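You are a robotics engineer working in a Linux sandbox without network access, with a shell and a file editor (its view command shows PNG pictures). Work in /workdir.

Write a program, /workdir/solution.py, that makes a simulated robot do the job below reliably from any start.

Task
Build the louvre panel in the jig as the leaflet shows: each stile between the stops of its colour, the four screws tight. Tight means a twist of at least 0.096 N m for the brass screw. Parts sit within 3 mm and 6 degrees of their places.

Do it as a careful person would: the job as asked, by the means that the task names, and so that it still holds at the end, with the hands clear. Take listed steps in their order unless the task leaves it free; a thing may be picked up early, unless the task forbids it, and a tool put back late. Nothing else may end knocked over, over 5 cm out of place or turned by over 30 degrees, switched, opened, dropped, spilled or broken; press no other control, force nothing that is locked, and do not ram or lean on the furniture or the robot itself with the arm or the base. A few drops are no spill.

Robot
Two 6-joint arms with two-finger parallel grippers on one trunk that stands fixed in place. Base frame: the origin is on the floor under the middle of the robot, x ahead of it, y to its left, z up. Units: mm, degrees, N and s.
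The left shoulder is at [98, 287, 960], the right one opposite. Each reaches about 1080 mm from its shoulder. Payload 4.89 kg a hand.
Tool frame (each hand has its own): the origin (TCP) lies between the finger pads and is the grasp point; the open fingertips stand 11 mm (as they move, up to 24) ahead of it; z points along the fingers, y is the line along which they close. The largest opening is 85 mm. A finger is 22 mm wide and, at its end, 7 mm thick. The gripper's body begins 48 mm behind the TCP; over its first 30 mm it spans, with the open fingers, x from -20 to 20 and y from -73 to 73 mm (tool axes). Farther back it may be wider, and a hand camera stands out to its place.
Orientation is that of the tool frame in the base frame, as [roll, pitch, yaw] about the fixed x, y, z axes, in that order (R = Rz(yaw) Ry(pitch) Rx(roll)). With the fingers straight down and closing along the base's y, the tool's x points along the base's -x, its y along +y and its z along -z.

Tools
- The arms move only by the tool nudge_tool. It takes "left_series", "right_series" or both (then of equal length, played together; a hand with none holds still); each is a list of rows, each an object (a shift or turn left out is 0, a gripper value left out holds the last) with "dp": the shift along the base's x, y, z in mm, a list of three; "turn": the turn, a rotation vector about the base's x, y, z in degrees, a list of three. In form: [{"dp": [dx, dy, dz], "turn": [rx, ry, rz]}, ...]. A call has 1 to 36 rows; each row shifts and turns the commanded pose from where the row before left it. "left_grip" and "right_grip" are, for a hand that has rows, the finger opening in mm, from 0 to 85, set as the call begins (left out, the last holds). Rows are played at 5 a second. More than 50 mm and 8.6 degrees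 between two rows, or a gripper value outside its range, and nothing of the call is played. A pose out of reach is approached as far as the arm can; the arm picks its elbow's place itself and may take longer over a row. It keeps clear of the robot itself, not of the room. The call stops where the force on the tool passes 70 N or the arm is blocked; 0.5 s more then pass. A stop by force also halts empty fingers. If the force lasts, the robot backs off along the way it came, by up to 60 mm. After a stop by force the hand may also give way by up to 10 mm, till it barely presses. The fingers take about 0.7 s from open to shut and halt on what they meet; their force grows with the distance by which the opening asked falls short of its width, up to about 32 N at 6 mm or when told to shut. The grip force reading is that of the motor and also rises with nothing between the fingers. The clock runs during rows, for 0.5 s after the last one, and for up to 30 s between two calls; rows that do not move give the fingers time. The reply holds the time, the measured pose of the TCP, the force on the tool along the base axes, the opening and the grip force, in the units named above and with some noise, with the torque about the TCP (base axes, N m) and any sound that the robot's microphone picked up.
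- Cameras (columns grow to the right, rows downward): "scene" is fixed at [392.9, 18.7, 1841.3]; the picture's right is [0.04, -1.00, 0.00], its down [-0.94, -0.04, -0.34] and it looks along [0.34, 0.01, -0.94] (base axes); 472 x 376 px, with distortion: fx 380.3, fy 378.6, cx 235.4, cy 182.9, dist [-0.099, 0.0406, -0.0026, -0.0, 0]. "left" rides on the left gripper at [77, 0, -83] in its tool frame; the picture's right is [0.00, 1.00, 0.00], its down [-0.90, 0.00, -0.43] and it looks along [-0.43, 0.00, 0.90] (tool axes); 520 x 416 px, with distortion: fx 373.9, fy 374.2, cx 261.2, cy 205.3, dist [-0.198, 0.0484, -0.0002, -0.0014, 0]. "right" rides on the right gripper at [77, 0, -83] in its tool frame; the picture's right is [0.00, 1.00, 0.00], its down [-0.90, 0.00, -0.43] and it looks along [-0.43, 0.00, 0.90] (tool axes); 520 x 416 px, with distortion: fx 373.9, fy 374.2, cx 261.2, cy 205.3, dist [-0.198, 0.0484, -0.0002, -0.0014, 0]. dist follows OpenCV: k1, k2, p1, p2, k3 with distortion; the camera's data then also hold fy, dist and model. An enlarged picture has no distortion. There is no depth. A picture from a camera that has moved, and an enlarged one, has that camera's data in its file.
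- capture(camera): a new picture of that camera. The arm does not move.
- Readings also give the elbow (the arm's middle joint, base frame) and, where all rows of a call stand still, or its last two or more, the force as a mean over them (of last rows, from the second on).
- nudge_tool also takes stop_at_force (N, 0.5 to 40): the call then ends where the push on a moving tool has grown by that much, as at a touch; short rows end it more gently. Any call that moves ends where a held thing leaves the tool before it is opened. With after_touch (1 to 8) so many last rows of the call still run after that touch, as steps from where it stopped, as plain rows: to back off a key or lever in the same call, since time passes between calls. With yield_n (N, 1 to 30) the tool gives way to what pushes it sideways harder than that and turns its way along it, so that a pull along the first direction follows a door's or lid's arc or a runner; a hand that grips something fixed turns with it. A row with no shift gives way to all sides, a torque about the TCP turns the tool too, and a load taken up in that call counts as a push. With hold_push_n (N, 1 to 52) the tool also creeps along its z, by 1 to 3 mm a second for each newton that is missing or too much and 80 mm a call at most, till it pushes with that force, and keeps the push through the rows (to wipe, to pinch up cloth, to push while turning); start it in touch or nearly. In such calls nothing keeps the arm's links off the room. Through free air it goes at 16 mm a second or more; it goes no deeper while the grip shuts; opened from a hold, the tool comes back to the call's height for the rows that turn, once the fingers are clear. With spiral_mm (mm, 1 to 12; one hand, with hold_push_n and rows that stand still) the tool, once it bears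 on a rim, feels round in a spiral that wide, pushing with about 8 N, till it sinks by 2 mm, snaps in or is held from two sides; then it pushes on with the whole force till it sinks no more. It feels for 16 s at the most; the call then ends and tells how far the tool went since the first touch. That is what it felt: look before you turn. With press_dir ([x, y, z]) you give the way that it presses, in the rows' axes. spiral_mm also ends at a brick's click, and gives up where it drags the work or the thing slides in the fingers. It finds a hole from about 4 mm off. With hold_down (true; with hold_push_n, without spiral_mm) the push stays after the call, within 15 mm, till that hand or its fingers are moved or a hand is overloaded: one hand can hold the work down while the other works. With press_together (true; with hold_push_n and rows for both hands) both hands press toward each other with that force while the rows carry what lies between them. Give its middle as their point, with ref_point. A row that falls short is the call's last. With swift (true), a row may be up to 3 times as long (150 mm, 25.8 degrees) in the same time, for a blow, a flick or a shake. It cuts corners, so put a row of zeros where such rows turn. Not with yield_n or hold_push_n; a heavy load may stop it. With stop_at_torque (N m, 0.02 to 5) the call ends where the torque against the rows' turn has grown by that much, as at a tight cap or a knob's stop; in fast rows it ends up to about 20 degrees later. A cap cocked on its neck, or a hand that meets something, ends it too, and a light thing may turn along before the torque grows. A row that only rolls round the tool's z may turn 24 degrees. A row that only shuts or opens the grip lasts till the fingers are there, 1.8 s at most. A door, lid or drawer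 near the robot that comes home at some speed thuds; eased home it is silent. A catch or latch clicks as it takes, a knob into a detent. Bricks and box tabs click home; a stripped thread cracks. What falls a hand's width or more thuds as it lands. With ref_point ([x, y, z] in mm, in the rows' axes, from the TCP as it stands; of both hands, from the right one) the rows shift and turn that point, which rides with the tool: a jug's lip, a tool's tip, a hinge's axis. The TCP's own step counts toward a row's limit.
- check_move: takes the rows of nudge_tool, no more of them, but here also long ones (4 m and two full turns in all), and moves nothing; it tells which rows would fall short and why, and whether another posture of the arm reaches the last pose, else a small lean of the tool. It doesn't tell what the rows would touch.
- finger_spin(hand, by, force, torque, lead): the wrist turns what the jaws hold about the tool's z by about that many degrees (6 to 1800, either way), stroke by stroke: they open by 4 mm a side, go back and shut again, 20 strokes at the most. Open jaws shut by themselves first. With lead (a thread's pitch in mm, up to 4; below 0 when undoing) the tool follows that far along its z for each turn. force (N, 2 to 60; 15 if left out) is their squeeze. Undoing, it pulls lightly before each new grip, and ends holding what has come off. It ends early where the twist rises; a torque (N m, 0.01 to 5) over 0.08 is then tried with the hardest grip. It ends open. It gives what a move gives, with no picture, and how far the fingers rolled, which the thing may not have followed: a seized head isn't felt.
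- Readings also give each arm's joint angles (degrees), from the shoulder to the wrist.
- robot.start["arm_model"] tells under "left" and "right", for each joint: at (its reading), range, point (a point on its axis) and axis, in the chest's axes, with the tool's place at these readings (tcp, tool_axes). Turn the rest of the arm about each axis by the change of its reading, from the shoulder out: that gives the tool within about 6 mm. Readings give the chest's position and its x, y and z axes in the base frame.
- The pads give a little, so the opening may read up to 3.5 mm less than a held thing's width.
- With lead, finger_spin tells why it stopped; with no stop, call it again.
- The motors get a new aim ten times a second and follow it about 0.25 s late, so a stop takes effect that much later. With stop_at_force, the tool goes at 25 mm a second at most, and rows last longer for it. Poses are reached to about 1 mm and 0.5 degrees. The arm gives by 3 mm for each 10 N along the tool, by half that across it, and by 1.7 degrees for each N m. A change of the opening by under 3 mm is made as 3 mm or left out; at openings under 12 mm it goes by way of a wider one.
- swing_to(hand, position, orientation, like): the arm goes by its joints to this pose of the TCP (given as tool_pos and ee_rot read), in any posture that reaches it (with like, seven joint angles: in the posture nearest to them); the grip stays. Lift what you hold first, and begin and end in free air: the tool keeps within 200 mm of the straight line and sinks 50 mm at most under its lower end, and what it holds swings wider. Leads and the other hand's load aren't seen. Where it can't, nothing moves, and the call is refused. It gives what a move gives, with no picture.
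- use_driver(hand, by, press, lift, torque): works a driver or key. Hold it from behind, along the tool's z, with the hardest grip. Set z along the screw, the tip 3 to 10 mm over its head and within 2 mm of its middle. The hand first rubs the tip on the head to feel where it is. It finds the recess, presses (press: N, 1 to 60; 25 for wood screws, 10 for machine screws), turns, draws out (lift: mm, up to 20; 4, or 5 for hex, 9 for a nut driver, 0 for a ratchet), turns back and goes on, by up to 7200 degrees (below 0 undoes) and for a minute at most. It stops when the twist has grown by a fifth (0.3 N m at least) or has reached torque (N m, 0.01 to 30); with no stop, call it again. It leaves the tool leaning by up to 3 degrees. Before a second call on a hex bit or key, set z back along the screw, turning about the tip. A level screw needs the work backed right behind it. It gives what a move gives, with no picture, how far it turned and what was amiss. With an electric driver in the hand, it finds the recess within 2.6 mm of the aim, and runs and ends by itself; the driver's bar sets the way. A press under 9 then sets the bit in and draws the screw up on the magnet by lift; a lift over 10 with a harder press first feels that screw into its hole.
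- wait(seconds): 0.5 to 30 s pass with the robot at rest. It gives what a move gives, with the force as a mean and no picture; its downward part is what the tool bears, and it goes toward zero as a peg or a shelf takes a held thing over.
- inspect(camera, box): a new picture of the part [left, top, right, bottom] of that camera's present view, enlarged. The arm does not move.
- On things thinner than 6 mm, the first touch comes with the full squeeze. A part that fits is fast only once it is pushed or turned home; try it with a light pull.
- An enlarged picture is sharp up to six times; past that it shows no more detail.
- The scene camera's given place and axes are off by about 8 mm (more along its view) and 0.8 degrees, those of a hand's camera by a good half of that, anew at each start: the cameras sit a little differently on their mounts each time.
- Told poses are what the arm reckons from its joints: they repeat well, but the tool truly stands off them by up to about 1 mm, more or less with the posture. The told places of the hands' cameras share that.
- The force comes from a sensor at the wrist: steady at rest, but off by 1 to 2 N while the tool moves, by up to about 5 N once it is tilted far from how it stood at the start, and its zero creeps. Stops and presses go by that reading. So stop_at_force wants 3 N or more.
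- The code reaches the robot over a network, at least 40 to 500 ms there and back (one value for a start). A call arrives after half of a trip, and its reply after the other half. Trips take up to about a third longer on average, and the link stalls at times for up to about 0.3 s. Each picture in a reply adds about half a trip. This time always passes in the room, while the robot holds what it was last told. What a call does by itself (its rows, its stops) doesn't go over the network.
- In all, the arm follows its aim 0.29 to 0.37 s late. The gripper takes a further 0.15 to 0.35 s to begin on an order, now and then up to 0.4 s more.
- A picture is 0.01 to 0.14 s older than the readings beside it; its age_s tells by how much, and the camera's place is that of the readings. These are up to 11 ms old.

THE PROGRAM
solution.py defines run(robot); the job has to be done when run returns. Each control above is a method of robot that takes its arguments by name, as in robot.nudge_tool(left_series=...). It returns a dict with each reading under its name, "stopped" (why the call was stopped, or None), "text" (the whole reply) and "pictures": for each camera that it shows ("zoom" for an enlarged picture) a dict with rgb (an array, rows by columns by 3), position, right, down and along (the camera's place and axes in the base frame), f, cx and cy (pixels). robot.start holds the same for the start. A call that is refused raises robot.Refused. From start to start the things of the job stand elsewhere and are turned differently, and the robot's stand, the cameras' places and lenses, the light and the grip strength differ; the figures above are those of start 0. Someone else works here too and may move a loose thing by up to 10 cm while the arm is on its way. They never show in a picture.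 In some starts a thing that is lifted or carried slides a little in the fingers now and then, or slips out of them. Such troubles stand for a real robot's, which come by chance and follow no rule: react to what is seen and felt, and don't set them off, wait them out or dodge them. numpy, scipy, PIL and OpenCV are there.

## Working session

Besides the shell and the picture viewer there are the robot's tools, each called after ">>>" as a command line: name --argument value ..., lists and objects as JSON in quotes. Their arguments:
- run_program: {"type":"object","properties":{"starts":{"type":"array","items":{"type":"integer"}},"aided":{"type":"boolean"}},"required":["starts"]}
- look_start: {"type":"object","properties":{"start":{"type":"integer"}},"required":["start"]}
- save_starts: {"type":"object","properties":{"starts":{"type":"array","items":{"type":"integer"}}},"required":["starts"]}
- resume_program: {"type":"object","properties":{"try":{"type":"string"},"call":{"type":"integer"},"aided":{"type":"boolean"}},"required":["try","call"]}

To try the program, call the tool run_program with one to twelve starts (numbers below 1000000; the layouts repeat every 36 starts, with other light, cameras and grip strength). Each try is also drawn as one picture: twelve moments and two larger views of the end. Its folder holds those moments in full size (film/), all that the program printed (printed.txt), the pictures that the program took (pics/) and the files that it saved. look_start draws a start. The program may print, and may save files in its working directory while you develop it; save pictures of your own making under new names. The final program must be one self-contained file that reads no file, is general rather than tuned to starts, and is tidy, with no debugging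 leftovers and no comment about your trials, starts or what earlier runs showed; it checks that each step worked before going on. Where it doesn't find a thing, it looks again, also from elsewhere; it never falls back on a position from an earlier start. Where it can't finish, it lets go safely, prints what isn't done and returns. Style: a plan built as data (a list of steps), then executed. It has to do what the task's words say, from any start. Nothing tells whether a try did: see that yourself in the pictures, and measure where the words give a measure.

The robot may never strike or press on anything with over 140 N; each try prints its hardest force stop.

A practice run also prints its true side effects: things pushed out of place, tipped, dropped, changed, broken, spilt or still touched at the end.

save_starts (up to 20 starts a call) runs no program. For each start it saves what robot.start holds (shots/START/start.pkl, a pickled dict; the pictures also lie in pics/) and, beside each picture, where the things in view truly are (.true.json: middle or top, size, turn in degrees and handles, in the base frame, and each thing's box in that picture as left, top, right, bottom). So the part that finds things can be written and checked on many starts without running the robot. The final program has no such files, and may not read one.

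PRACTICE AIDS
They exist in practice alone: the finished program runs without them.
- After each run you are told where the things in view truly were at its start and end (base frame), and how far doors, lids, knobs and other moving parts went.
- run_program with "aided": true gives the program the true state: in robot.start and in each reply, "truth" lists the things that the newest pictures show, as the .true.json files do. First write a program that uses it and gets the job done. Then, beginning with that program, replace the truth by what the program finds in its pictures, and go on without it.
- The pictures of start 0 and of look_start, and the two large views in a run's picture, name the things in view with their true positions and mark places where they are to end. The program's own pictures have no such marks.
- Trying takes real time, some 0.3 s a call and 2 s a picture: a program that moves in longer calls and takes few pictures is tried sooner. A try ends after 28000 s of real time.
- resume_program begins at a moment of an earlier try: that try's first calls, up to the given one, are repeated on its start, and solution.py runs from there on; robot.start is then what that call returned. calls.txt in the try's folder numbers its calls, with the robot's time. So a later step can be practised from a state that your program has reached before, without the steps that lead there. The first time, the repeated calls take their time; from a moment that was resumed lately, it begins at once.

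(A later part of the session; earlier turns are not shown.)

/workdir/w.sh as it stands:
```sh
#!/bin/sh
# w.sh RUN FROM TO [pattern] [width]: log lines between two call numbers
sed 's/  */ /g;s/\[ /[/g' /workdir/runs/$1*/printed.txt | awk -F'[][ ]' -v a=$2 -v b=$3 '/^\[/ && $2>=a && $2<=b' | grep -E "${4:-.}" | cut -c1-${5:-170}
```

```bash
cd /workdir && cat src/70_screws.py src/80_driver.py src/90_plan.py
```

```text
# ---------------------------------------------------------------- screws
# The left hand stands each screw in its hole, holding it by the head.

SCREWS = [f"screw {k}" for k in range(1, 5)]
BEAD_TOP = PLATE + 44
STARTED, DRIVEN = BEAD_TOP + 3, BEAD_TOP - 8  # the height of a screw's middle, stood in its hole and tight
LYING_SLACK = (0, 1.5, 1.5, 5, 0, 0)
SCREW_SPOTS = [(120, 230), (150, 420), (-40, 260), (-40, 450), (220, 120), (0, 0), (-60, -200)]  # where to look for loose ones


def head_grasp(lean):
    """The tool's pose in a standing screw's frame, with the head just inside the pads' ends."""
    return shift(z=10) @ turn(y=-lean) @ FINGERS_DOWN @ shift(-3, 0, 4.5 - fingertip(9))


def lying_grasp(yaw, tilt, aside=0):
    """(cost, width, grasp) for a lying screw, with the pads' lowest corner on the bench.

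    At yaw 0 or 180 the pads meet the sides of the head, at 90 or 270 the screw's two ends; else they turn it as they close."""
    askew = abs((yaw + 90) % 180 - 90)
    x, height, width = (9.9, 4.65, 9.0) if askew < 8 else (0.0, 3.4, 18.0 if askew < 28 else 24.0)
    sin, cos = abs(np.sin(np.radians(tilt))), np.cos(np.radians(tilt))
    inset = np.clip(0.35 * height / max(sin, 0.01), height / (sin + cos), 11)
    depth = (height - inset * sin) / cos
    anchor = turn(y=-83) @ shift(x, 0, height - 3.4) @ turn(z=yaw) @ shift(-aside * np.sign(tilt)) @ turn(y=-tilt)
    grasp = anchor @ FINGERS_DOWN @ shift(np.sign(tilt) * (inset - 11), 0, depth - fingertip(width))
    return abs(tilt) / 10 + aside + np.interp(askew, (0, 5, 45, 70, 90), (0, 1, 5, 10, 3)), width, grasp


def facing(point, z, turns):
    """Upright poses over a point, turned by these angles from the left arm's heading."""
    return [flat(*point[:2], z, heading("left", point) + yaw) for yaw in turns]


def look_down_at(shop, point, far):
    """A close view of a point on top of something, from wherever the left hand has a free sight of it."""
    turns = (0, -20, 20, -40, 40, -70, 70, -110, 110, -150, 150)
    return shop.left.look_at(point, far, heading("left", point), 10, turns, patch=[edge[0] for edge in circle(0, 0, 3, 7)])


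def standing_screws(shop):
    world = shop.world
    if "screw block" not in world.poses:
        return []
    view = shop.left.look_at(apply(world.poses["screw block"], (0, 0, 15)), 220, tilt=20)
    keep("block", view)  # dev
    if not world.refit("screw block", [view], (4, 4, 0, 0, 0, 2)):
        raise Trouble("the screw block is not where it was")
    fits = [Fit(SCREW, world.poses["screw block"] @ shift(x, 0, 16), [view], (1.5, 1.5, 0, 1, 1, 0), world.things())
            for x in (-75, -25, 25, 75)]
    note("standing", np.array([fit.share for fit in fits]))  # dev
    return [facing(fit.pose[:3, 3], BENCH + 16, [0])[0] for fit in fits if fit.share > 0.6]


def lying_fits(shop, view, centre, reach, count):
    """Fits of what looks like a screw lying round a point, on the bench or on top of something; the best first."""
    kind, things = KINDS["screw"], shop.world.on_bench()
    tall = [(shop.world.shapes[name], T) for name, T in shop.world.poses.items() if name in ("leaflet", "comb", *SLATS, *SCREWS)]
    guesses = kind.guesses([view], centre, (reach, reach), count, tall, Relief(things, centre, reach))
    return sorted((kind.fit(T, [view], things) for score, T in guesses if score > 0.2), key=lambda fit: -fit.share - fit.support)


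def screw_lying_near(shop, point):
    """The pose of the screw that lies within a few cm of a point, from close by; None if there is none."""
    view = look_down_at(shop, point, 170)
    keep("lying", view)  # dev
    fits = lying_fits(shop, view, point, 36, 3)
    note("lying", *[np.r_[fit.share, fit.pose[:3, 3].round()] for fit in fits])  # dev
    return fits[0].pose if fits and fits[0].share + fits[0].support > 1.25 else None


def lying_screw(shop, name):
    """The pose of a loose screw. One that has fallen is sought there first."""
    fallen = [apply(inverse(shop.right.jig), T[:3, 3])[:2] for T in [shop.world.lost.get(name)] if T is not None]
    checked = []
    for x, y in [*fallen, *SCREW_SPOTS]:
        view, = shop.overview(shop.left, [(x, y)], 300)
        fits = lying_fits(shop, view, shop.spot(x, y), 220, 10)
        note("loose", *[np.r_[fit.share, fit.support, fit.pose[:3, 3].round()] for fit in fits[:5]])  # dev
        points = [fit.pose[:3, 3] for fit in fits if fit.share + fit.support > 1.0]
        for point in [p for p in points if all(np.linalg.norm(p - q) > 15 for q in checked)][:3]:
            checked.append(point)
            T = screw_lying_near(shop, point)
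            if T is not None:
                return T
    raise Trouble("no screw is to be seen")


def screw_rests(shop):
    """Poses for a screw on the free bench and what speaks against each, the best first: they let it be taken by its head."""
    spots = np.array([shop.spot(x, y, BENCH - PLATE) for x in range(-120, 181, 20) for y in range(190, 581, 30)])
    room = gaps_to(spots[:, None], np.zeros(1), shop.world.things(skip=("bench",)))
    spots, room = spots[room > 20], room[room > 20]
    rests = np.array([flat(*spot, yaw) @ KINDS["screw"].rest for spot in spots for yaw in range(0, 360, 15)])
    slanting, steep = (np.minimum(shop.left.price(rests @ lying_grasp(0, tilt)[2], 19.0, ("bench",), 30.0), 20).reshape(len(spots), -1)
                       for tilt in (-60, 0))
    costs = (2 * slanting + np.roll(slanting, 1, 1) + np.roll(slanting, -1, 1)) / 4
    costs = (costs + 0.3 * steep.mean(1)[:, None] + 0.1 * np.maximum(50 - room, 0)[:, None]).ravel()
    return rests[np.argsort(costs)], np.sort(costs)


def lay_handy(shop, name):
    """Lays a screw that cannot be taken by its head where it can, or at least nearer to that. Tells where it lies."""
    hand, (rests, costs) = shop.left, screw_rests(shop)
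    if hand.held != name:
        square = [lying_grasp(yaw, tilt) for yaw in range(0, 360, 90) for tilt in range(-60, 45, 4)]
        anyhow = [lying_grasp(yaw, tilt, aside) for yaw in range(0, 360, 5) for tilt in range(-60, 45, 4) for aside in (0, 3.5)]
        choice = choose_grasp(hand, name, square, rests[:12], 30.0, limit=14) or choose_grasp(hand, name, anyhow, (), 30.0)
        take(hand, name, choice, LYING_SLACK, 30.0, touch=True)
    set_down(hand, rests[np.argmin(costs + hand.price(rests @ inverse(hand.load[1]), hand.gap + 6, ("bench",)))])
    shop.world.lost[name] = shop.world.poses.pop(name)
    return shop.world.lost[name][:3, 3]


def held_by_head(hand):
    return hand.load[1][2, 2] < -0.75 and 7 < hand.gap < 11


def pick_screw(shop, name, seats):
    hand, world = shop.left, shop.world
    for other in set(SCREWS) - shop.seated:
        world.drop(other)
    if shop.tries or not {"comb", "screw block"} <= set(world.poses):
        shop.survey_supplies()
    if (shop.block_in_use or shop.tries) and (name not in world.lost or shop.tries > 2):
        standing = standing_screws(shop)
        shop.block_in_use = len(standing) > 0
        options = [(abs(lean - 15) / 8 + abs(yaw) / 30, 9.0, turn(z=yaw) @ head_grasp(lean))
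                   for lean in (0, 10, 16, 22, 28, 33, 37) for yaw in (0, -25, 25, -50, 50, -75, 75)]
        for T in standing:
            world.put(name, SCREW, T)
            choice = choose_grasp(hand, name, options, seats, 30.0)
            if choice is not None:
                return take(hand, name, choice, (2, 2, 0, 1, 1, 0), 30.0)
        world.drop(name)
    T = lying_screw(shop, name)
    options = [((60 - tilt) / 4, *lying_grasp(0, -tilt)[1:]) for tilt in (60, 56, 52, 48)]
    for _ in range(5):
        world.put(name, SCREW, T)
        choice = choose_grasp(hand, name, options, seats, 30.0)
        if choice is not None:
            return take(hand, name, choice, LYING_SLACK, 30.0, touch=True)
        T = screw_lying_near(shop, lay_handy(shop, name))
        if T is None:
            break
    raise Trouble("the screw does not lie where it can be taken")


def find_hole(view, place):
    """The middle of the screw hole near its place, or None if it does not show."""
    keep("hole", view)  # dev
    spots = place + np.dstack([*np.mgrid[-7:7.1:0.5, -7:7.1:0.5], np.zeros((29, 29))])
    light = cv2.GaussianBlur(view.sample(view.project(spots)).sum(2), (0, 0), 3)
    fit = Fit(HOLE, shift(*spots.reshape(-1, 3)[light.argmin()]), [view], (1, 1, 0, 0, 0, 0))
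    note("hole", fit.share, light.min() / np.median(light), fit.pose[:3, 3] - place)  # dev
    return fit.pose[:3, 3] if fit.share > 0.6 and light.min() < 0.55 * np.median(light) else None


def stands_in_hole(shop, name, view, hole):
    """Whether a screw shows standing in a hole, by its outline and its colour. If so, it counts as seated."""
    fit = Fit(SCREW, facing(hole, STARTED, [0])[0], [view], (1.5, 1.5, 1, 2, 2, 0), shop.world.things(skip=(name,)))
    points = [*itertools.product((-2.5, 0, 2.5), (-2.5, 0, 2.5), [10]), *itertools.product([0], [0], (0, 2, 4, 6))]
    r, g, b = view.sample(view.project(apply(fit.pose, points))[None])[0].T + 8
    brass = np.mean((r * b < 0.76 * g * g) & (r > 1.05 * g))
    note("STANDS", name, fit.share, brass, fit.pose[:3, 3] - (*hole[:2], STARTED), tilt_of(fit.pose))  # dev
    if fit.share < 0.25 or brass < 0.35 or fit.pose[2, 3] > STARTED + 4 or np.linalg.norm(fit.pose[:2, 3] - hole[:2]) > 3.5:
        return False
    shop.world.put(name, SCREW, facing(fit.pose[:3, 3], STARTED, [0])[0])
    shop.seated.add(name)
    return True


def straighten_bead(shop, side):
    """Pushes a bead that has swung inboard back against the jig's outer stops, with the right hand's shut fingertips."""
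    hand, leans = shop.right, np.array([0, 6, 12, 16])
    shop.park(shop.left)
    poses = np.array([hand.jig @ shift(48 * side, 0, 37.5 + 0.2 * lean) @ turn(0.5 * lean, -0.87 * lean) @ turn(z=90)
                      @ FINGERS_DOWN @ shift(z=-fingertip(0)) for lean in leans])
    start = poses[np.argmin(leans / 3 + hand.price(shift(21 * side, 0, 12) @ poses, 0.0))]
    hand.travel(above(start, 25), 0.0)
    hand.settle(above(start, 25))
    if not hand.slide((0, 0, -25), 3.0, 2.0):
        hand.slide((21 * side, 0, 0), 4.0, 1.0)
        note("straightened", hand.force, np.r_[difference(start, hand.pose)])  # dev
        hand.line(moved(hand.aim, (-4 * side, 0, 0)), 4)
    hand.line(above(hand.aim, 25), 12)
    shop.park(hand)


def fit_screw(shop, name, side, end):
    hand = shop.left
    shop.park(shop.right)
    if hand.held and not held_by_head(hand):
        lay_handy(shop, name)
    place = apply(hand.jig, (95 * side, HOLE_X * end, 44))
    view = look_down_at(shop, place, 160)
    if shop.tries and not hand.held and stands_in_hole(shop, name, view, place):
        return
    hole = find_hole(view, place)
    if hole is None or abs(hole[0] - place[0]) > 2.2:
        straighten_bead(shop, side)
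        hole = None
    if not hand.held:
        pick_screw(shop, name, facing(place, STARTED, range(-45, 46, 15)))
    if hole is None:
        hole = find_hole(look_down_at(shop, place, 160), place)
    if hole is None:
        raise Trouble("the screw hole is not to be seen")
    seats = facing(hole, STARTED, range(-45, 46, 15))
    seat = seats[best_seat(hand, [above(seat, 1) for seat in seats], 30.0)]
    hover = above(seat, 21) @ inverse(hand.load[1])
    beside = moved(hover, shop.spot(104 * side, 150, 52) - place)  # the way along the bead keeps the screw off the open slats
    if hand.room([beside], load=hand.load)[0] > 14:
        hand.travel(beside)
    hand.travel(hover)
    for dx, dy in [*SEARCH, (1, 1), (-1, -1), (1, -1), (-1, 1)]:
        check_load(hand, hand.look(), (0.5, 0.4, 0.8, 3, 6, 0))
        goal = seat @ shift(dx, dy) @ inverse(hand.load[1])
        hand.settle(above(goal, 14))
        hand.slide((0, 0, -15), 3.5, 1.0)
        short = hand.pose[2, 3] - goal[2, 3]
        note("screw down", dx, dy, hand.force, np.r_[difference(goal, hand.pose)])  # dev
        if short < 3.5:
            break
        hand.line(above(hand.aim, 21 - short), 6)
    else:
        raise Trouble("the screw does not enter its hole")
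    leave(hand, 30.0)
    shop.world.lost[name] = shop.world.poses.pop(name)
    view = hand.look()
    keep("stood", view)  # dev
    if not stands_in_hole(shop, name, view, hole):
        raise Trouble("the screw does not stand in its hole")
# ---------------------------------------------------------------- the electric driver
# It runs while it is pushed onto a screw, until its clutch clicks. The left hand holds it at a slant, to reach the far screws.

AIM_OFFSETS = [(0, 0, 0), (0, 0, 0), (1, 0, 0), (-1, 0, 0), (0, 1, 0), (0, -1, 0)]  # try by try


def driver_seats(shop, name):
    """The driver's poses with its tip on a screw's head."""
    head = apply(shop.world.poses[name], (0, 0, 12))
    return facing(head, head[2] + BIT, range(0, 360, 15))


def pick_driver(shop):
    hand, world = shop.left, shop.world
    if shop.tries or "driver" not in world.poses:
        shop.survey_supplies()
    if "driver" not in world.poses:
        raise Trouble("the electric driver is not to be seen")
    T = world.poses["driver"]
    view = hand.look_at(apply(T, (0, 0, -30)), 200, heading("left", T[:3, 3]), 35)
    keep("pre driver", view, T=T)  # dev
    if not world.refit("driver", [view], (4, 4, 0.5, 0.5, 0.5, 4)):
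        raise Trouble("the electric driver is not where it was")
    options = [(abs(lean - 46) / 4 + flip % 180 / 45, 42.0, turn(z=flip) @ shift(z=-24) @ turn(y=-lean) @ FINGERS_DOWN)
               for flip in range(0, 360, 90) for lean in (42, 46, 50, 54)]
    seats = [above(seat, 2) for seat in driver_seats(shop, SCREWS[0])]
    take(hand, "driver", choose_grasp(hand, "driver", options, seats, 50.0), (2, 2, 0.3, 0.3, 0.3, 2), 50.0)
    shop.driver_home = above(hand.pose @ hand.load[1], -50)
    hand.line(above(hand.aim, 36), 12)


def check_driver(hand):
    across = np.abs(hand.load[1][1, :2])  # the driver is held fast along this direction, and free to swing about it
    check_load(hand, hand.look(), (*(4 - 3 * across), 6, *(1 + 7 * across), 1))


def sight_screw(shop, name):
    """The way from the bit's tip to the screw's head, as the right camera sees the two from two sides."""
    left, world = shop.left, shop.world
    screw, driver = world.poses[name], left.pose @ left.load[1]
    views = [shop.right.look_at(apply(screw, (0, 0, 22)), 200, yaw, 50, (0, -15, 15)) for yaw in (25, 95)]
    [keep("sight", view, T=driver, screw=screw) for view in views]  # dev
    tip = Fit(TIP, driver @ shift(z=-BIT), views, (4, 4, 3, 1, 1, 0))
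    head = Fit(SCREW, screw, views, (2.5, 2.5, 2.5, 1, 1, 0), world.things(skip=(name,)))
    note("sight", tip.share, (inverse(driver) @ tip.pose)[:3, 3], tip.spread, head.share, difference(screw, head.pose)[0])  # dev
    if min(tip.share, head.share) < 0.5:
        raise Trouble("the bit and the screw are not to be seen")
    return apply(head.pose, (0, 0, 12)) - tip.pose[:3, 3]


def hold_bead(shop, name):
    """Sets the right hand's shut fingertips on the bead, beside a screw and the driver."""
    hand = shop.right
    x, y, _ = apply(inverse(hand.jig), shop.world.poses[name][:3, 3])
    options = [(abs(apart - 60) / 10 + abs(lean - 40) / 8 + abs(yaw - 90) / 15,
                hand.jig @ flat(90 * np.sign(x), y - apart, 44, yaw) @ turn(z=flip) @ grasp_pose(0, 0, 0, tilt, 0))
               for apart in (50, 80) if y - apart > -128 for lean in (24, 32, 40, 50, 60) for yaw in range(30, 121, 15)
               for flip, tilt in ((0, lean), (180, -lean))]
    costs, poses = (np.array(part) for part in zip(*options))
    room = hand.room(shift(z=25) @ poses, 0.0)
    costs += hand.price(shift(z=6) @ poses, 0.0, rise=20.0) + np.maximum(22 - room, 0) + NO_WAY * (room < 8)
    note("hold", costs.min(), room[costs.argmin()], poses[costs.argmin()])  # dev
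    if costs.min() < NO_WAY:
        hand.travel(above(poses[costs.argmin()], 20), 0.0)
        if not hand.slide((0, 0, -16), 5.0):
            hand.slide((0, 0, -9), 4.0, 1.0)
        hand.line(above(hand.aim, -1))
        note("holding", hand.force, np.r_[difference(poses[costs.argmin()], hand.pose)])  # dev


def withdraw(shop, name, idle):
    """Draws the bit out. It clings to the screw, so the twist is taken off it and the other hand holds the work down."""
    hand = shop.left
    try:
        hold_bead(shop, name)
    finally:
        hand.rest()
        for _ in range(3):
            twist = hand.torque[2] - idle
            note("twist", twist, hand.force, hand.torque, hand.pose)  # dev
            if abs(twist) < 0.08:
                break
            hand.play([moved(hand.aim, dr=(0, 0, np.round(9 * twist) / 2))] * 2)
        hand.line(above(hand.aim, 14), 2)
        hand.line(above(hand.aim, 18), 9)
        hand.aim = hand.pose
        note("out", hand.force, hand.pose, hand.reply["right_ft_force"])  # dev
    shop.right.line(above(shop.right.aim, 20), 10)
    shop.park(shop.right)


def tighten(shop, name):
    hand, world = shop.left, shop.world
    shop.park(shop.right)
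    if hand.held != "driver":
        pick_driver(shop)
    way = best_seat(hand, [above(seat, 2) for seat in driver_seats(shop, name)], 20.0)
    hand.travel(above(driver_seats(shop, name)[way], 22) @ inverse(hand.load[1]))
    check_driver(hand)
    hand.settle(above(driver_seats(shop, name)[way], 16) @ inverse(hand.load[1]))
    goal = moved(hand.pose, sight_screw(shop, name) + AIM_OFFSETS[shop.tries % len(AIM_OFFSETS)])
    hand.line(above(goal, 6), 6)
    hand.settle(above(goal, 6))
    hand.slide((0, 0, -10), 4.0, 1.0)
    idle, height, clicked = hand.torque[2], np.inf, False
    while height - hand.pose[2, 3] > 0.5 and not clicked and abs(hand.torque[2] - idle) < 0.3:
        height = hand.pose[2, 3]
        hand.play([hand.aim] * 15, hold_push_n=10, press_dir=[0, 0, -1])
        clicked = "click" in str(hand.reply.get("heard"))
        note("drive", hand.force, hand.torque - (0, 0, idle), np.r_[difference(goal, hand.pose)], hand.gap)  # dev
    tight = clicked or abs(hand.torque[2] - idle) > 0.15
    sunk = apply(hand.pose @ hand.load[1], (0, 0, -BIT))[2] - 10
    world.poses[name][2, 3] = np.clip(sunk, DRIVEN, STARTED)
    note("SUNK", name, tight, sunk)  # dev
    withdraw(shop, name, idle)
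    if not tight or sunk > DRIVEN + 3:
        raise Trouble("the screw has not been driven home")


def put_driver_back(shop):
    hand = shop.left
    if hand.held != "driver":
        return
    guess = flat(*shop.driver_home[:2, 3], BENCH + 70, 0)
    view = hand.look_at(guess[:3, 3], 230, heading("left", guess[:3, 3]), 45)
    keep("socket", view)  # dev
    socket = Fit(SOCKET, guess, [view], (6, 6, 0, 0, 0, 0))
    note("socket", socket.share, socket.pose[:3, 3] - guess[:3, 3])  # dev
    if socket.share < 0.7:
        raise Trouble("the driver's place is not to be seen")
    home = flat(*socket.pose[:2, 3], BENCH + 226.5, yaw_of(shop.driver_home))
    hand.travel(above(home, 85) @ inverse(hand.load[1]))
    check_driver(hand)
    goal = moved(home, (*np.multiply(2, SEARCH[shop.tries % len(SEARCH)]), 0)) @ inverse(hand.load[1])
    hand.settle(above(goal, 75))
    short = lower(hand, goal, (67, 56))
    if short > 2.5:
        hand.line(above(hand.aim, 85 - short), 10)
        raise Trouble("the driver does not go into its place")
    leave(hand, 70.0)


# ---------------------------------------------------------------- the plan

def park_hands(shop):
    shop.park(shop.left)
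    shop.park(shop.right)


PLAN = [
    ("find the jig", Shop.set_up),
    ("find the slats, screws and tools", Shop.survey_supplies),
    ("clear the jig", clear_jig),
    ("lay the red stile", fit_woodwork, "red stile", stile_seats, -1),
    ("lay the blue stile", fit_woodwork, "blue stile", stile_seats, 1),
    ("fit the left rail", fit_woodwork, "rail 1", rail_seats, 1),
    ("fit the right rail", fit_woodwork, "rail 2", rail_seats, -1),
    *((f"slide in {name}", fit_slat, name, y, 15 if y > -80 else 9) for name, y in zip(SLATS, range(80, -81, -32))),
    ("lay the far bead", fit_woodwork, "bead 1", bead_seats, 1),
    ("lay the near bead", fit_woodwork, "bead 2", bead_seats, -1),
    *((f"stand {name} in its hole", fit_screw, name, *corner) for name, corner in zip(SCREWS, itertools.product((1, -1), (-1, 1)))),
    *((f"tighten {name}", tighten, name) for name in SCREWS),
    ("put the driver back", put_driver_back),
    ("clear the hands", park_hands),
]
TRIES = 8


def back_off(shop):
    """After a trouble: checks what the hands hold, and raises those that are close to something."""
    for hand in (shop.left, shop.right):
        hand.rest()
        hand.aim = hand.pose
        if not hand.held and hand.room([hand.pose], 85.0)[0] < 10:
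            hand.line(moved(hand.aim, 45 * way_out(hand.aim)), 15, stop_at_force=15)


def attempt(shop, title, action, *details):
    """Does a step, trying again after a trouble. Tells whether it is done."""
    shop.world.snags.clear()
    for shop.tries in range(TRIES):
        try:
            if shop.tries:
                back_off(shop)
            action(shop, *details)
            return True
        except (Trouble, shop.robot.Refused) as trouble:
            print(f"{title}: {trouble}")
            note("TROUBLE", title, trouble, shop.left.reply["stopped"], shop.right.reply["stopped"])  # dev
    return False


def let_go(shop):
    """Lowers what the hands still hold until it rests on something, and releases it."""
    for hand in (shop.left, shop.right):
        if hand.held == "driver":
            put_driver_back(shop)
        elif hand.held:
            hand.slide((0, 0, BENCH - hand.pose[2, 3]), 4.0)
            leave(hand)
    park_hands(shop)


def run(robot):
    shop = Shop(robot)
    for number, step in enumerate(PLAN):
        if not attempt(shop, *step):
            attempt(shop, "let go", let_go)
            print("Not done: " + "; ".join(title for title, *_ in PLAN[number:]))
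            return
    print("The panel is built.")
```

```bash
cd /workdir && cat src/40_arms.py src/45_hand.py src/50_shop.py
```

```text
# ---------------------------------------------------------------- reach and clearance

SIDE = {"left": 1, "right": -1}
UPPER_ARM, FOREARM, SIDESTEP, WRIST, HAND = 425.0, 392.0, 134.1, 100.0, 242.1
JOINT_LOW = np.array([-160, -85, 9, -60, 25, -171])  # the joints' ranges, less a margin
JOINT_HIGH = np.array([160, 105, 150, 200, 155, 171])


def shoulder(side):
    return np.array([60.0, 420.0 * SIDE[side], 960.0])


def heading(side, point):
    """The direction in which an arm reaches out to a point."""
    return np.degrees(np.arctan2(*(point[:2] - shoulder(side)[:2])[::-1]))


def joints_for(side, poses):
    """The six joint angles for each tool pose, with the elbow up. Out of reach, the elbow is at zero."""
    m, poses = SIDE[side], np.reshape(poses, (-1, 4, 4))
    z = poses[:, :3, 2]
    wrist = poses[:, :3, 3] - HAND * z - shoulder(side)
    radius = np.maximum(np.hypot(wrist[:, 0], wrist[:, 1]), SIDESTEP)
    bearing = np.arctan2(wrist[:, 1], wrist[:, 0]) + m * np.arcsin(SIDESTEP / radius)
    out, across = arm_plane(bearing)
    axis = np.cross(z, across)
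    axis /= np.maximum(np.linalg.norm(axis, axis=1, keepdims=True), 1e-9)
    ahead, up = np.sum((wrist - WRIST * axis) * out, 1), (wrist - WRIST * axis)[:, 2]
    elbow = np.arccos(np.clip((ahead ** 2 + up ** 2 - UPPER_ARM ** 2 - FOREARM ** 2) / (2 * UPPER_ARM * FOREARM), -1, 1))
    lift = np.arctan2(ahead, up) - np.arctan2(FOREARM * np.sin(elbow), UPPER_ARM + FOREARM * np.cos(elbow))
    dip = np.arctan2(-axis[:, 2], np.sum(axis * out, 1))
    swing = np.pi / 2 + m * np.arcsin(np.clip(np.sum(z * across, 1), -1, 1))
    roll = -m * np.arctan2(np.sum(poses[:, :3, 1] * axis, 1), -np.sum(poses[:, :3, 0] * axis, 1))
    return np.degrees(np.stack([-m * bearing, lift, elbow, lift + elbow - dip, swing, roll], 1))


def arm_plane(bearing):
    c, s = np.cos(bearing), np.sin(bearing)
    return np.stack([c, s, 0 * c], 1), np.stack([-s, c, 0 * c], 1)


def arm_at(side, joints):
    """For each set of joint angles, the tool's pose and the middles of balls that cover the arm."""
    m, up = SIDE[side], np.array([0.0, 0.0, 1.0])
    q = np.radians(np.reshape(joints, (-1, 6))).T[:, :, None]
    out, across = arm_plane(-m * q[0, :, 0])
    bend, dip = q[1] + q[2], q[1] + q[2] - q[3]
    elbow = shoulder(side) + UPPER_ARM * (np.sin(q[1]) * out + np.cos(q[1]) * up) - m * 7 * across
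    knuckle = elbow + FOREARM * (np.sin(bend) * out + np.cos(bend) * up)
    axis = np.cos(dip) * out - np.sin(dip) * up
    corner = knuckle - m * (SIDESTEP - 7) * across
    wrist = corner + WRIST * axis
    z = np.sin(q[4]) * np.cross(across, axis) - m * np.cos(q[4]) * across
    x = -np.cos(q[5]) * axis - m * np.sin(q[5]) * np.cross(axis, z)
    poses = np.tile(np.eye(4), (len(z), 1, 1))
    poses[:, :3] = np.stack([x, np.cross(z, x), z, wrist + HAND * z], 2)
    links = [(elbow, knuckle, 17), (knuckle + m * 20 * across, corner, 7), (corner - 16 * axis, wrist, 6)]
    return poses, np.stack([a + (b - a) * k for a, b, n in links for k in np.linspace(0, 1, n)], 1)


ARM_RADII = np.r_[62, 60, 55, 48, np.full(13, 44.0), 42, 65, 61, np.full(10, 44.0)]


def hand_balls(gap):
    """Balls (x, y, z, radius) that cover the hand at this opening, in the tool frame."""
    tip, half = fingertip(gap), gap / 2
    balls = [(0, 0, z, 44) for z in range(-135, -271, -27)]
    balls += [(28 * np.cos(a), 28 * np.sin(a), -108, 15) for a in np.arange(8) * np.pi / 4]
    balls += [(-45, 0, -95, 19), (-45, 0, -114, 19), (83, 0, -101, 27), (55, 0, -120, 14)]
    for s in (-1, 1):
        balls += [(x, s * (half + 3.75), tip - 3.75 - 7 * k, 3.75) for x in (-7.25, 0, 7.25) for k in range(5)]
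        balls += [(x, s * (half + y), tip - back, 4) for x in (-3, 3) for y, back in ((6, 14), (9, 22), (10, 30))]
        balls += [(x, s * (half + 9), tip - 45, 9) for x in (-11, 0, 11)]
        knee, hip = np.array([half + 27, tip - 50]), np.array([53 + 0.14 * gap, -62 - 0.3 * gap])
        balls += [(x, s * y, z, 11) for x in (-5, 5) for y, z in np.linspace(knee, hip, 4)]
        balls += [(0, s * 14, -68, 21), (0, s * 30, -80, 21)]
    return np.array(balls, float)


def gaps_to(points, radii, things):
    """For each row of balls, the least gap to the boxes of these (shape, pose) pairs."""
    least = np.full(len(points), 99.0)
    low, high = points.min(1) - radii.max(), points.max(1) + radii.max()
    for shape, T in things:
        corners = apply(T, list(itertools.product(*zip(shape.low.min(0), shape.high.max(0)))))
        rows = np.all((low < corners.max(0) + 40) & (high > corners.min(0) - 40), 1)
        if rows.any():
            local = apply(inverse(T), points[rows]).astype(np.float32)
            for a, b in zip(shape.low, shape.high):
                beyond = np.abs(local - ((a + b) / 2).astype(np.float32)) - ((b - a) / 2).astype(np.float32)
                gap = np.linalg.norm(np.maximum(beyond, 0), axis=2) + np.minimum(beyond.max(2), 0) - radii
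                least[rows] = np.minimum(least[rows], gap.min(1))
    return least


# ---------------------------------------------------------------- a hand and its camera

NO_WAY = 100.0  # the price of a pose that the hand cannot take


class Trouble(Exception):
    """Something did not go as planned; the step looks again and tries anew."""


class NoWay(Trouble):
    """A hand finds no free way to a pose, and so has not moved."""


class Hand:
    def __init__(self, robot, side, world):
        self.robot, self.side, self.world = robot, side, world
        self.other = None
        self.mount = np.eye(4)  # how far the camera is off its told place
        self.tint = np.ones(3)  # the gains that take out its colour cast
        self.jig = None  # the jig's pose as this hand sees it
        self.held = None  # the name of what the hand holds
        self.load = None  # its shape, and its pose in the tool frame
        self.berth = 0.0  # the extra room that the arm is given once it has brushed against something
        self.random = np.random.default_rng(0)
        self.read(robot.start)
        self.aim = self.pose  # the commanded pose

    def read(self, reply):
        self.pose = shift(*reply[f"{self.side}_tool_pos"])
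        self.pose[:3, :3] = Rotation.from_euler("xyz", reply[f"{self.side}_ee_rot"], degrees=True).as_matrix()
        self.gap = float(reply[f"{self.side}_finger_gap"])
        self.force = np.array(reply.get(f"{self.side}_mean force", reply[f"{self.side}_ft_force"]), float)
        self.torque = np.array(reply[f"{self.side}_torque"], float)
        self.reply = reply

    # ---- moving

    def play(self, poses, grip=None, **options):
        """Runs through these poses, one a row. Tells whether a force stopped it."""
        for first in range(0, len(poses), 36):
            rows = []
            for T in poses[first:first + 36]:
                dp, dr = difference(self.aim, T)
                rows.append({"dp": dp.tolist(), "turn": dr.tolist()})
                self.aim = T
            if grip is not None:
                options[f"{self.side}_grip"] = float(grip)
            self.read(self.robot.nudge_tool(**{f"{self.side}_series": rows}, **options))
            stopped = self.reply["stopped"]
            if stopped or "hold_push_n" in options:
                self.aim = self.pose
            if "leant on" in self.reply["text"]:
                self.berth = min(self.berth + 5, 15)
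                note("LEANT", [key for key in self.reply if "leant" in key], self.pose)  # dev
            if "left the tool" in str(stopped):
                self.rest(1.0)
            self.mind_load()
            if stopped:
                return True
        return False

    def line(self, goal, step=30.0, **options):
        return self.play(between(self.aim, goal, step, 6.0), **options)

    def feel(self, goal, force, step=4.0, **options):
        """Goes slowly toward the goal. Tells whether it met something."""
        return self.line(goal, step, stop_at_force=force, **options)

    def rest(self, seconds=0.5):
        self.read(self.robot.wait(seconds=seconds))
        self.mind_load()

    def mind_load(self):
        """Raises Trouble if the fingers have shut on nothing where they held something."""
        if self.held and self.gap < 2.5:
            name, self.world.lost[self.held] = self.held, self.pose @ self.load[1]
            self.held = self.load = None
            raise Trouble(f"the {name} has slipped out of the {self.side} hand")

    def grip(self, opening):
        self.play([self.aim] * 3, opening)

    def release(self, opening):
        self.grip(opening)
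        self.held = self.load = None

    def settle(self, goal):
        """The arm takes aims in steps of 1 mm and 0.5 degrees. Goes to the step nearest to the goal."""
        for _ in range(3):
            dp, dr = difference(self.pose, goal)
            dp, dr = np.round(dp) * (np.abs(dp) > 0.62), np.round(2 * dr) / 2 * (np.abs(dr) > 0.32)
            if not dp.any() and not dr.any():
                break
            if self.line(moved(self.aim, dp, dr), 5):
                raise Trouble(f"the {self.side} hand met something")

    def slide(self, dp, force, step=4.0):
        """Goes slowly by whole millimetres. Tells whether it met something."""
        return self.feel(moved(self.aim, np.round(dp)), force, step)

    # ---- planning

    def balls(self, joints, gap, load):
        poses, arm = arm_at(self.side, joints)
        hand = hand_balls(gap)
        if load is not None:
            hand = np.vstack([hand, np.c_[apply(load[1], load[0].skin), np.zeros(len(load[0].skin))]])
        return (spread_out(poses, hand[:, :3]), hand[:, 3]), (arm, ARM_RADII + self.berth)

    def room_at(self, joints, gap=None, load=None, skip=()):
        """The least gap to anything at each set of joint angles; far below zero if out of reach."""
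        room = np.full(len(joints), -99.0)
        rows = np.all((joints > JOINT_LOW) & (joints < JOINT_HIGH), 1)
        if not rows.any():
            return room
        things = self.world.things(skip)
        if self.other.load and not {"other hand", "other load"} & set(skip):
            things.append((self.other.load[0], self.other.pose @ self.other.load[1]))
        groups = self.balls(joints[rows], self.gap if gap is None else gap, load)
        room[rows] = np.min([gaps_to(points, radii, things) for points, radii in groups], 0)
        if "other hand" not in skip:
            theirs = self.other.balls(joints_for(self.other.side, self.other.pose), self.other.gap, None)
            for (points, radii), (spots, sizes) in itertools.product(groups, theirs):
                big, large = radii > 10, sizes > 10
                apart = np.linalg.norm(points[:, big, None] - spots[:, None, large], axis=3)
                room[rows] = np.minimum(room[rows], (apart - radii[big, None] - sizes[large]).min((1, 2)) - 5)
        return room

    def room(self, poses, gap=None, load=None, skip=()):
        return self.room_at(joints_for(self.side, poses), gap, load, skip)

    def price(self, poses, gap, skip=(), rise=60.0):
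        """What speaks against each pose: little room at it or above it, or an arm at full stretch."""
        skip = (*skip, "other hand")
        room = np.minimum(self.room(poses, gap, skip=skip), self.room(shift(z=rise) @ poses, gap, skip=skip))
        stretch = np.maximum(25 - joints_for(self.side, poses)[:, 2], 0) / 4
        return stretch + 4 * np.clip(2 - room, 0, 3) + 0.3 * np.clip(8 - room, 0, 6) + NO_WAY * (room < -0.5)

    def route(self, goal, gap):
        """Joint angles along a free way to the goal, over one or two waypoints if need be."""
        start, end = joints_for(self.side, [self.aim, goal])
        start, gap = np.clip(start, JOINT_LOW + 0.1, JOINT_HIGH - 0.1), max(gap, self.gap)
        ends = self.room_at(np.array([start, end]), gap, self.load)

        def leg(a, b):
            way = np.linspace(a, b, int(np.abs((b - a) * [1, 1, 1, 0.5, 0.5, 0.3]).max()) + 2)
            need = np.full(len(way), 14.0)
            for spot, room in zip((start, end), ends):
                need = np.minimum(need, room - 1 + 1.5 * np.abs(way - spot).max(1))
            return way if np.all(self.room_at(way, gap, self.load) >= need) else None

        way = leg(start, end)
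        if way is not None:
            return way
        ahead, behind = [], []
        for attempt in range(250):
            wild = min(1.0, attempt / 60)
            share = self.random.choice([0.0, 0.5, 1.0, self.random.random()])
            base = arm_at(self.side, start + share * (end - start))[0][0]
            lift = [-self.random.uniform(0, 30 + 220 * wild), self.random.normal(0, 90 * wild),
                    self.random.uniform(20, 70 + 130 * wild)]
            via = joints_for(self.side, moved(base, lift, self.random.normal(0, 12 * wild, 3)))[0]
            if self.room_at(via[None], gap, self.load)[0] < 16:
                continue
            first, last = leg(start, via), leg(via, end)
            if first is not None and last is not None:
                return np.vstack([first, last])
            pairs = [(first, b) for b in behind[-4:] if first is not None]
            pairs += [(a, last) for a in ahead[-4:] if last is not None]
            for a, b in pairs:
                middle = leg(a[-1], b[0])
                if middle is not None:
                    return np.vstack([a, middle, b])
            ahead += [first] if first is not None else []
            behind += [last] if last is not None else []
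        raise NoWay(f"no free way for the {self.side} hand")

    def travel(self, goal, grip=None):
        """Goes to the goal by a free way, easing in and out."""
        if distance(self.aim, self.pose)[0] > 2.5:
            self.aim = self.pose
        if max(distance(self.aim, goal)) < 0.1 and abs((self.gap if grip is None else grip) - self.gap) < 3:
            return
        start, joints = self.aim, self.route(goal, self.gap if grip is None else grip)
        poses = arm_at(self.side, joints)[0]
        step, angle = (32.0, 6.0) if self.load else (42.0, 7.5)
        moves = np.array([distance(a, b) for a, b in zip(poses, poses[1:])]) / [step, angle]
        run = np.r_[0, np.cumsum(moves.max(1) + 1e-6)]
        speeds = np.r_[0.35, 0.7, np.ones(max(0, int(np.ceil(run[-1] - 2.1)))), 0.7, 0.35]
        marks = np.cumsum(speeds) * run[-1] / speeds.sum()
        rows = arm_at(self.side, np.stack([np.interp(marks, run, q) for q in joints.T], 1))[0]
        rows = between(self.aim, rows[0], 45, 8) + list(rows[1:-1]) + [goal]
        if self.play(rows, grip) or distance(self.pose, goal)[0] > 5:
            reached = np.argmin([sum(distance(self.pose, T)) for T in rows])
            self.aim, back = self.pose, [start, *rows][reached::-1][:4]
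            self.play(between(self.aim, back[0], 30, 6) + back[1:])
            raise Trouble(f"the {self.side} hand was held up on its way")

    # ---- looking

    def view(self, picture):
        view = View(picture, self.gap, self.mount, self.tint)
        if self.load:
            view.blinds.append((self.load[0], view.tool @ self.load[1]))
        return view

    def look(self):
        self.rest()
        return self.view(self.robot.capture(camera=self.side)["pictures"][self.side])

    def lookouts(self, target, far, yaw, tilt, turns):
        """Free tool poses that put the target in the picture's clear part, those nearest the wish first."""
        options, clear = [], unit([0.42 if self.load else 0.0, -0.08, 1])
        for dy, dt, scale in itertools.product(turns, (0, 8, 16, 26, 36, 46, -12, -24, -36), (1.0, 0.85, 1.2, 1.5)):
            camera = turn(z=yaw + dy) @ turn(y=25.48 - tilt - dt) @ FINGERS_DOWN @ LENS
            camera[:3, 3] = target - camera[:3, :3] @ clear * far * scale
            cost = abs((dy + 90) % 180 - 90) / 3 + abs(yaw + dy) / 30 + abs(dt) + 60 * abs(scale - 1)
            options.append((cost + 40 * (dt < 0) + 25 * (dt > 40 or scale > 1.3), camera @ inverse(LENS)))
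        poses = np.array([T for _, T in sorted(options, key=lambda option: option[0])])
        return poses[self.room(poses, 85.0, self.load) > 14]

    def look_at(self, target, far, yaw=0.0, tilt=20.0, turns=(0, -20, 20, -40, 40), grip=85.0, patch=()):
        """A view of the target, in which nothing known hides the points of the patch round it."""
        points, things = np.reshape(patch, (-1, 3)) + target, self.world.things()
        poses = (T for T in self.lookouts(np.asarray(target, float), far, yaw, tilt, turns)
                 if not hidden((T @ LENS)[:3, 3], points, things, 0.0).any())
        for T in itertools.islice(poses, 0, 25, 5):
            with contextlib.suppress(NoWay):
                self.travel(T, None if self.load else grip)
                return self.look()
        raise Trouble(f"the {self.side} hand finds no place to look from")


class World:
    """Where the things are, as far as is known."""

    def __init__(self):
        self.shapes, self.poses = {}, {}
        self.lost = {}  # where things were last seen that have fallen or are not found
        self.snags = []  # the tool poses at which the fingers have failed to grip
        self.put("bench", Shape([], [[(560, 1500), (-900, 900), (BENCH - 50, BENCH)]]), np.eye(4))

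    def put(self, name, shape, T):
        self.shapes[name], self.poses[name] = shape, T

    def drop(self, name):
        self.poses.pop(name, None)

    def refit(self, name, views, slack):
        """Brings a thing's pose up to date. Tells whether it is still about where it was."""
        shape = self.shapes[name]
        fit = Fit(shape, self.poses[name], views, slack, self.things(skip=(name,)))
        note("refit", name, fit.share, fit.support, fit.pose, np.r_[difference(self.poses[name], fit.pose)])  # dev
        if fit.share < 0.55 or (fit.share < 0.8 and fit.support < 0.35):
            return False
        self.poses[name] = fit.pose
        for floor in (BENCH, PLATE):
            z = floor - shape.low[:, 2].min()
            if abs(fit.pose[2, 3] - z) < 2.5 and tilt_of(fit.pose) < 1.0 and shape.size[2] > 12:
                self.poses[name] = flat(*fit.pose[:2, 3], z, yaw_of(fit.pose))
        return True

    def things(self, skip=()):
        return [(self.shapes[name], T) for name, T in self.poses.items() if name not in skip]

    def on_bench(self):
        """The things whose true shapes are known."""
        return self.things(skip=("bench", "leaflet", "wall", "tools"))


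# ---------------------------------------------------------------- getting to know the bench

WOODWORK = ["red stile", "blue stile", "rail 1", "rail 2", "bead 1", "bead 2"]
SLATS = [f"slat {k}" for k in range(1, 7)]
RIGHT_SIDE = [(20, -20), (20, -290), (20, -540)]  # the spots that show the jig and the bench to its right
GLANCES = [(0, 0), (70, 90), (-70, -90), (-70, 110), (90, -70)]  # where a search looks instead, try by try


class Shop:
    """The two hands and what they know of the bench."""

    def __init__(self, robot):
        self.robot, self.world = robot, World()
        self.left, self.right = Hand(robot, "left", self.world), Hand(robot, "right", self.world)
        self.left.other, self.right.other = self.right, self.left
        self.seated = set()  # the names of the parts that are in their places
        self.misses = {}  # how far a part was off its place the last time
        self.jig_cleared = False  # whether the jig's plate may serve to lay a part on for a while
        self.block_in_use = True  # whether screws are left in the screw block
        self.driver_home = None  # where the driver stood
        self.tries = 0  # how often the present step has failed

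    def spot(self, x, y, z=0.0):
        """A point given in the jig's frame."""
        return apply(self.right.jig, (x, y, z))

    def park(self, hand):
        hand.travel(shift(520, 400 * SIDE[hand.side], 1080) @ FINGERS_DOWN, None if hand.load else 85.0)

    def set_up(self):
        """Finds the jig and calibrates both hand cameras on it."""
        world = self.world
        world.put("unknown", block((700, 1500), (-900, 900), (BENCH, BENCH + 260)), np.eye(4))
        self.park(self.left)
        for centre in ((800, 0), (800, -200), (800, 150), (700, 0)):
            share, jig, _ = find_jig(self.right.look_at((*centre, PLATE), 420), centre)
            if share > 0.6:
                break
        else:
            raise Trouble("the jig is not to be seen")
        self.right.jig = jig
        world.put("unknown", block((-250, 600), (-900, 900), (0, 55)), jig)
        world.put("jig", JIG, jig)
        world.put("wall", block((-900, 700), (670, 900), (-800, 1000)), jig)
        world.put("leaflet", block((150, 500), (-330, 330), (0, 260)), jig)
        world.put("tools", block((-150, 200), (430, 620), (0, 220)), jig)
        for hand in (self.right, self.left):
            self.calibrate(hand)
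            self.park(hand)
        world.put("jig", JIG, self.right.jig)
        world.drop("unknown")
        views = [self.left.look_at(self.spot(120, 250), 400), self.right.look_at(self.spot(120, -130), 400)]
        (score, foot), = Plan(views, 0, self.spot(250, 0), (200, 450)).scan(LEAFLET_FOOT, range(-40, 41, 2), 1)
        note("leaflet", score, foot)  # dev
        if score > 0.6:
            world.put("leaflet", block((-3, 150), (-216, 216), (0, 335)), foot @ turn(y=35))

    def calibrate(self, hand):
        jig, pictures, hand.tint = self.right.jig, [], np.ones(3)
        for x, y, yaw, far, gap in ((0, 0, 0, 350, 85), (-20, 110, -60, 260, 35), (-20, -110, -60, 260, 55),
                                    (-20, -110, 60, 260, 20), (-20, 110, 60, 260, 45)):
            pictures.append(hand.look_at(apply(jig, (x, y, 10)), far, yaw, grip=gap))
        _, jig, along = fit_jig(pictures[0], jig)
        for view in pictures:
            view.pose = view.told @ shift(z=along)
        hand.mount, hand.jig, quality = calibrate(pictures, jig)
        note("calibrated", hand.side, hand.mount, hand.jig, quality)  # dev
        if quality < 0.75:
            raise Trouble(f"the {hand.side} camera does not agree with the jig")
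        hand.tint = tint_from(pictures[0], hand.jig)

    def overview(self, hand, spots, far=420):
        """Views of these spots of the bench; each new try looks from a little elsewhere."""
        self.park(hand.other)
        dx, dy = GLANCES[self.tries % len(GLANCES)]
        views = [hand.look_at(self.spot(x + dx, min(y + dy, 480)), far) for x, y in spots]
        [keep("survey", view) for view in views]  # dev
        return views

    def search(self, names, views, centre, half):
        """Finds anew those of the named things that are neither in their places nor in a hand."""
        world = self.world
        loose = [name for name in names if name not in {*self.seated, self.left.held, self.right.held}]
        last = {name: world.poses.pop(name, world.lost.get(name)) for name in loose if name in {*world.poses, *world.lost}}
        for kind, group in itertools.groupby(loose, kind_of):
            group, others = list(group), world.on_bench()
            found = kind.search(views, self.spot(*centre), half, others, len(group), [last[n] for n in group if n in last])
            moves = [[min(distance(last[name], T)[0], 150) if name in last else 150 + rank for T in found]
                     for rank, name in enumerate(group)]
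            for row, column in zip(*linear_sum_assignment(moves)):
                world.put(group[row], kind.shape, found[column])
                note("found", group[row], found[column])  # dev
        world.lost.update({name: T for name, T in last.items() if name not in world.poses})

    def survey_woodwork(self):
        views = self.overview(self.right, RIGHT_SIDE)
        self.search(WOODWORK, views, (40, -260), (300, 500))
        return views

    def survey_supplies(self):
        """Finds what stands to the left of the jig: the drivers in their block, the slats, the screw block."""
        world = self.world
        views = self.overview(self.left, [(0, 290), (90, 460)])
        if self.left.held != "driver":
            views.append(self.left.look_at(self.spot(60, 500, 200), 300, tilt=25))
            self.search(["driver"], views, (50, 480), (240, 200))
        if "driver" in world.poses:
            top = world.poses["driver"]
            guesses = [flat(*top[:2, 3], BENCH, yaw_of(top) + yaw) @ shift(-HOLDER) for yaw in (0, 180)]
            fit = max((Fit(TOOL_BLOCK, T, views, (5, 5, 0, 0, 0, 12), [(DRIVER, top)]) for T in guesses), key=lambda fit: fit.share)
            note("tool block", fit.share, fit.pose)  # dev
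            if fit.share > 0.55:
                world.drop("tools")
                world.put("tool block", TOOL_BLOCK, fit.pose)
                world.put("hand driver", block((-17, 17), (-17, 17), (70, 197)), fit.pose @ shift(-HOLDER))
        self.search([*SLATS, "comb", "screw block"], views, (50, 390), (330, 240))
        if "comb" not in world.poses and all(name in world.poses and name not in self.seated for name in SLATS):
            middle = np.mean([world.poses[name][:2, 3] for name in SLATS], 0)
            world.put("comb", COMB, flat(*middle, BENCH, yaw_of(world.poses[SLATS[0]]) + 90))
        return views

    def hunt(self, hand, name, overview):
        """Finds a part that may have fallen and lie anyhow: where it was last, else where its colour shows."""
        world, shape = self.world, kind_of(name).shape
        hue, family = ("white", SLATS) if name in SLATS else ("brown", WOODWORK)
        last = [T for T in (world.poses.pop(name, None), world.lost.get(name)) if T is not None]
        alike = [(world.shapes[other], world.poses[other]) for other in family if other in world.poses]
        plan = Plan(overview, 20, self.spot(20, 200 * SIDE[hand.side]), (240, 460), 4.0, alike)
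        patches = plan.scan(outline(hue, 130, 12, 16), range(0, 180, 10), 2, 100.0)
        searched = []
        for T in [*last, *(T for score, T in patches if score > 0.2)]:
            centre = np.r_[T[:2, 3], BENCH + 30]
            if all(np.linalg.norm(centre - spot) > 70 for spot in searched):
                searched.append(centre)
                views = [hand.look_at(centre, 340, heading(hand.side, centre) + yaw, 24) for yaw in (-50, 0, 50)]
                pose = find_fallen(shape, hue, views, centre, world.on_bench(), alike)
                [keep("hunt " + name, view, T=pose, centre=centre, world=dict(world.poses)) for view in views]  # dev
                note("HUNT", name, centre, pose)  # dev
                if pose is not None:
                    world.lost[name] = pose
                    return world.put(name, shape, pose)
        raise Trouble(f"the {name} is not to be seen")

    def locate(self, hand, name, survey):
        """The pose of a loose part, from a close look at it."""
        world, kind = self.world, kind_of(name)
        if self.tries or name not in world.poses:
            overview = survey()
            if name not in world.poses or name in world.lost or self.tries > 2:
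                self.hunt(hand, name, overview)
        T = world.poses[name]
        yaw = (yaw_of(T) + 90 * (1 + (name in WOODWORK))) % 180 - 90
        view = hand.look_at(T[:3, 3], 260, yaw, 15, (0, 180, -180, -30, 30, -60, 60, -90, 90))
        keep("pre " + name, view, T=T)  # dev
        if not world.refit(name, [view], kind.slack):
            raise Trouble(f"the {name} is not where it was")
        T = world.poses[name]
        if kind.shape in (BEAD, SLAT) and T[2, 2] < 0:
            T = T @ turn(x=180)
        world.poses[name] = bead_way_round(T, view) if kind.shape is BEAD else T
        return world.poses[name]

    def free_spots(self, length, width):
        """Poses on the bench or on the jig's plate where a bar of this size has room, the handiest first."""
        jig, plan = self.right.jig, Plan(self.overview(self.right, RIGHT_SIDE), 0, self.spot(20, -300), (320, 480), 3.0)
        patch = np.array(list(itertools.product(np.linspace(-0.5, 0.5, 24) * (length + 16), np.linspace(-0.5, 0.5, 6) * (width + 26), [0])))
        spots = np.array([jig @ flat(x, y, BENCH - PLATE, yaw)
                          for x in range(-140, 201, 17) for y in range(-600, -190, 17) for yaw in range(0, 180, 15)])
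        spots = spots[plan.at("green", spread_out(spots, patch)).mean(1) > 0.93]
        if self.jig_cleared:
            spots = np.array([*spots, *(jig @ flat(x, y, 0, 90) for x in (-20, 0, 20, 40) for y in (0, -20))])
        room = gaps_to(spread_out(shift(z=9) @ spots, patch), np.zeros(len(patch)), self.world.on_bench())
        order = np.argsort(np.abs(spots[:, 0, 3] - jig[0, 3] + 20) / 40 - np.minimum(room, 9))
        return spots[order][room[order] > 1]
```

```bash
cd /workdir && ./w.sh 039 948 975 . 200; echo ...;  ./w.sh 039 1076 1134 . 200
```

```text
[948 1964] DONE 18 stand screw 4 in its hole tries 3 cpu 37.78
[951 1969] refit driver 1.00 1.00 <[840.1 433.6 966.6] r[0.3 0.6 17.4]> [0.03 0.2 0.03 -0.08 0.23 0.06]
[951 1969] grasp driver 3.00 42.00 52.00 <[0. 0. -24.] r[180. 50. -90.]>
[954 1974] refit driver 1.00 1.00 <[840. 433.7 966.7] r[0.3 0.5 17.4]> [-0.15 0.09 0.05 -0.01 -0.1 -0.02]
[959 1985] gripped 41.90 [0.75 3.51 0.25] [0.24 1.09 1.43 0.21 0.16 -0.07]
[965 1998] load 41.90 0.94 0.91 [1.42 -0.97 -0.35 1.01 1.38 -0.11]
[973 2012] sight 0.71 [-0.13 5.59 -218.46] [0.44 0.27 0.51 0.43 0.67 0. ] 0.79 [0.21 -0.18 0.43]
...
[1076 2234] DONE 22 tighten screw 4 tries 0 cpu 44.49
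[1079 2240] socket 1.00 [-1.85 0.33 -0. ]
[1082 2248] load 41.90 1.00 1.00 [0.71 -3.05 -2.64 5.67 1.68 0.01]
[1084 2252] down False [1.4 3.2 -3.5] [-0.06 0.02 0.06] [0.36 0.92 67.05 0.18 -0.02 0.25]
[1085 2257] down False [0.9 2.3 -3.1] [-0.25 -0.06 0.02] [0.66 -0.48 55.95 0.11 0.18 0.17]
[1087 2259] TROUBLE put the driver back the driver does not go into its place None None
[1092 2270] socket 1.00 [-1.97 0.78 -0. ]
[1095 2280] load 41.90 1.00 1.00 [0.65 -1.94 -1.54 3.48 1.06 -0.04]
[1099 2286] down False [1.3 3.2 -4.1] [-0.01 0.03 0.05] [0.19 -0.14 66.41 0.26 0.19 0.02]
[1100 2291] down False [1.9 2.4 -3.5] [-0.15 -0.02 0.08] [0.29 -0.74 57.01 -0.03 0.11 0.12]
[1101 2292] down True [1.8 3. -3.4] [-0.19 -0.06 0.05] [0.59 -1.04 54.31 -0.01 0.03 0.06]
[1102 2297] down False [1.4 1.9 -3. ] [-0.24 -0.1 0.03] [0.99 -0.24 4.91 -0.1 0. 0.06]
[1104 2300] TROUBLE put the driver back the driver does not go into its place None None
[1109 2312] socket 1.00 [-2.05 1.11 -0. ]
[1112 2322] load 41.90 1.00 1.00 [-0.06 0.03 -0.18 -0.06 0.03 0.06]
[1114 2325] down False [1.5 3.5 -3.5] [0.01 0.04 0.02] [0.4 -0.36 67.32 -0.19 -0.21 -0.18]
[1115 2331] down False [-0.1 2.2 -4. ] [0.02 0.22 -0.03] [-0.6 -0.36 56.12 -0.35 0.29 -0.12]
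[1116 2335] down False [-1.3 2.8 -2.6] [-0.07 0.47 0.03] [-0.6 -0.56 5.72 -0.32 0.53 -0.12]
[1118 2338] TROUBLE put the driver back the driver does not go into its place None None
[1123 2348] socket 1.00 [-1.89 1. -0. ]
[1126 2356] load 41.90 1.00 1.00 [0.05 -0.13 -0.12 0.1 0.06 0.01]
[1130 2362] down False [1.3 3. -3.6] [0.05 -0.06 -0.04] [0.07 0.36 66.71 0.21 -0.13 -0.05]
[1131 2367] down True [1.3 2.6 -3.2] [-0.05 -0.08 -0.06] [0.77 -0.24 58.71 -0.16 0.06 0.02]
[1132 2369] down True [2.1 1.8 -4.1] [-0.26 -0.08 -0.01] [0.67 -0.64 58.01 -0.21 0.2 -0.04]
[1134 2371] TROUBLE put the driver back the driver does not go into its place None None
[1134 2371] FAILED 23 put the driver back
```

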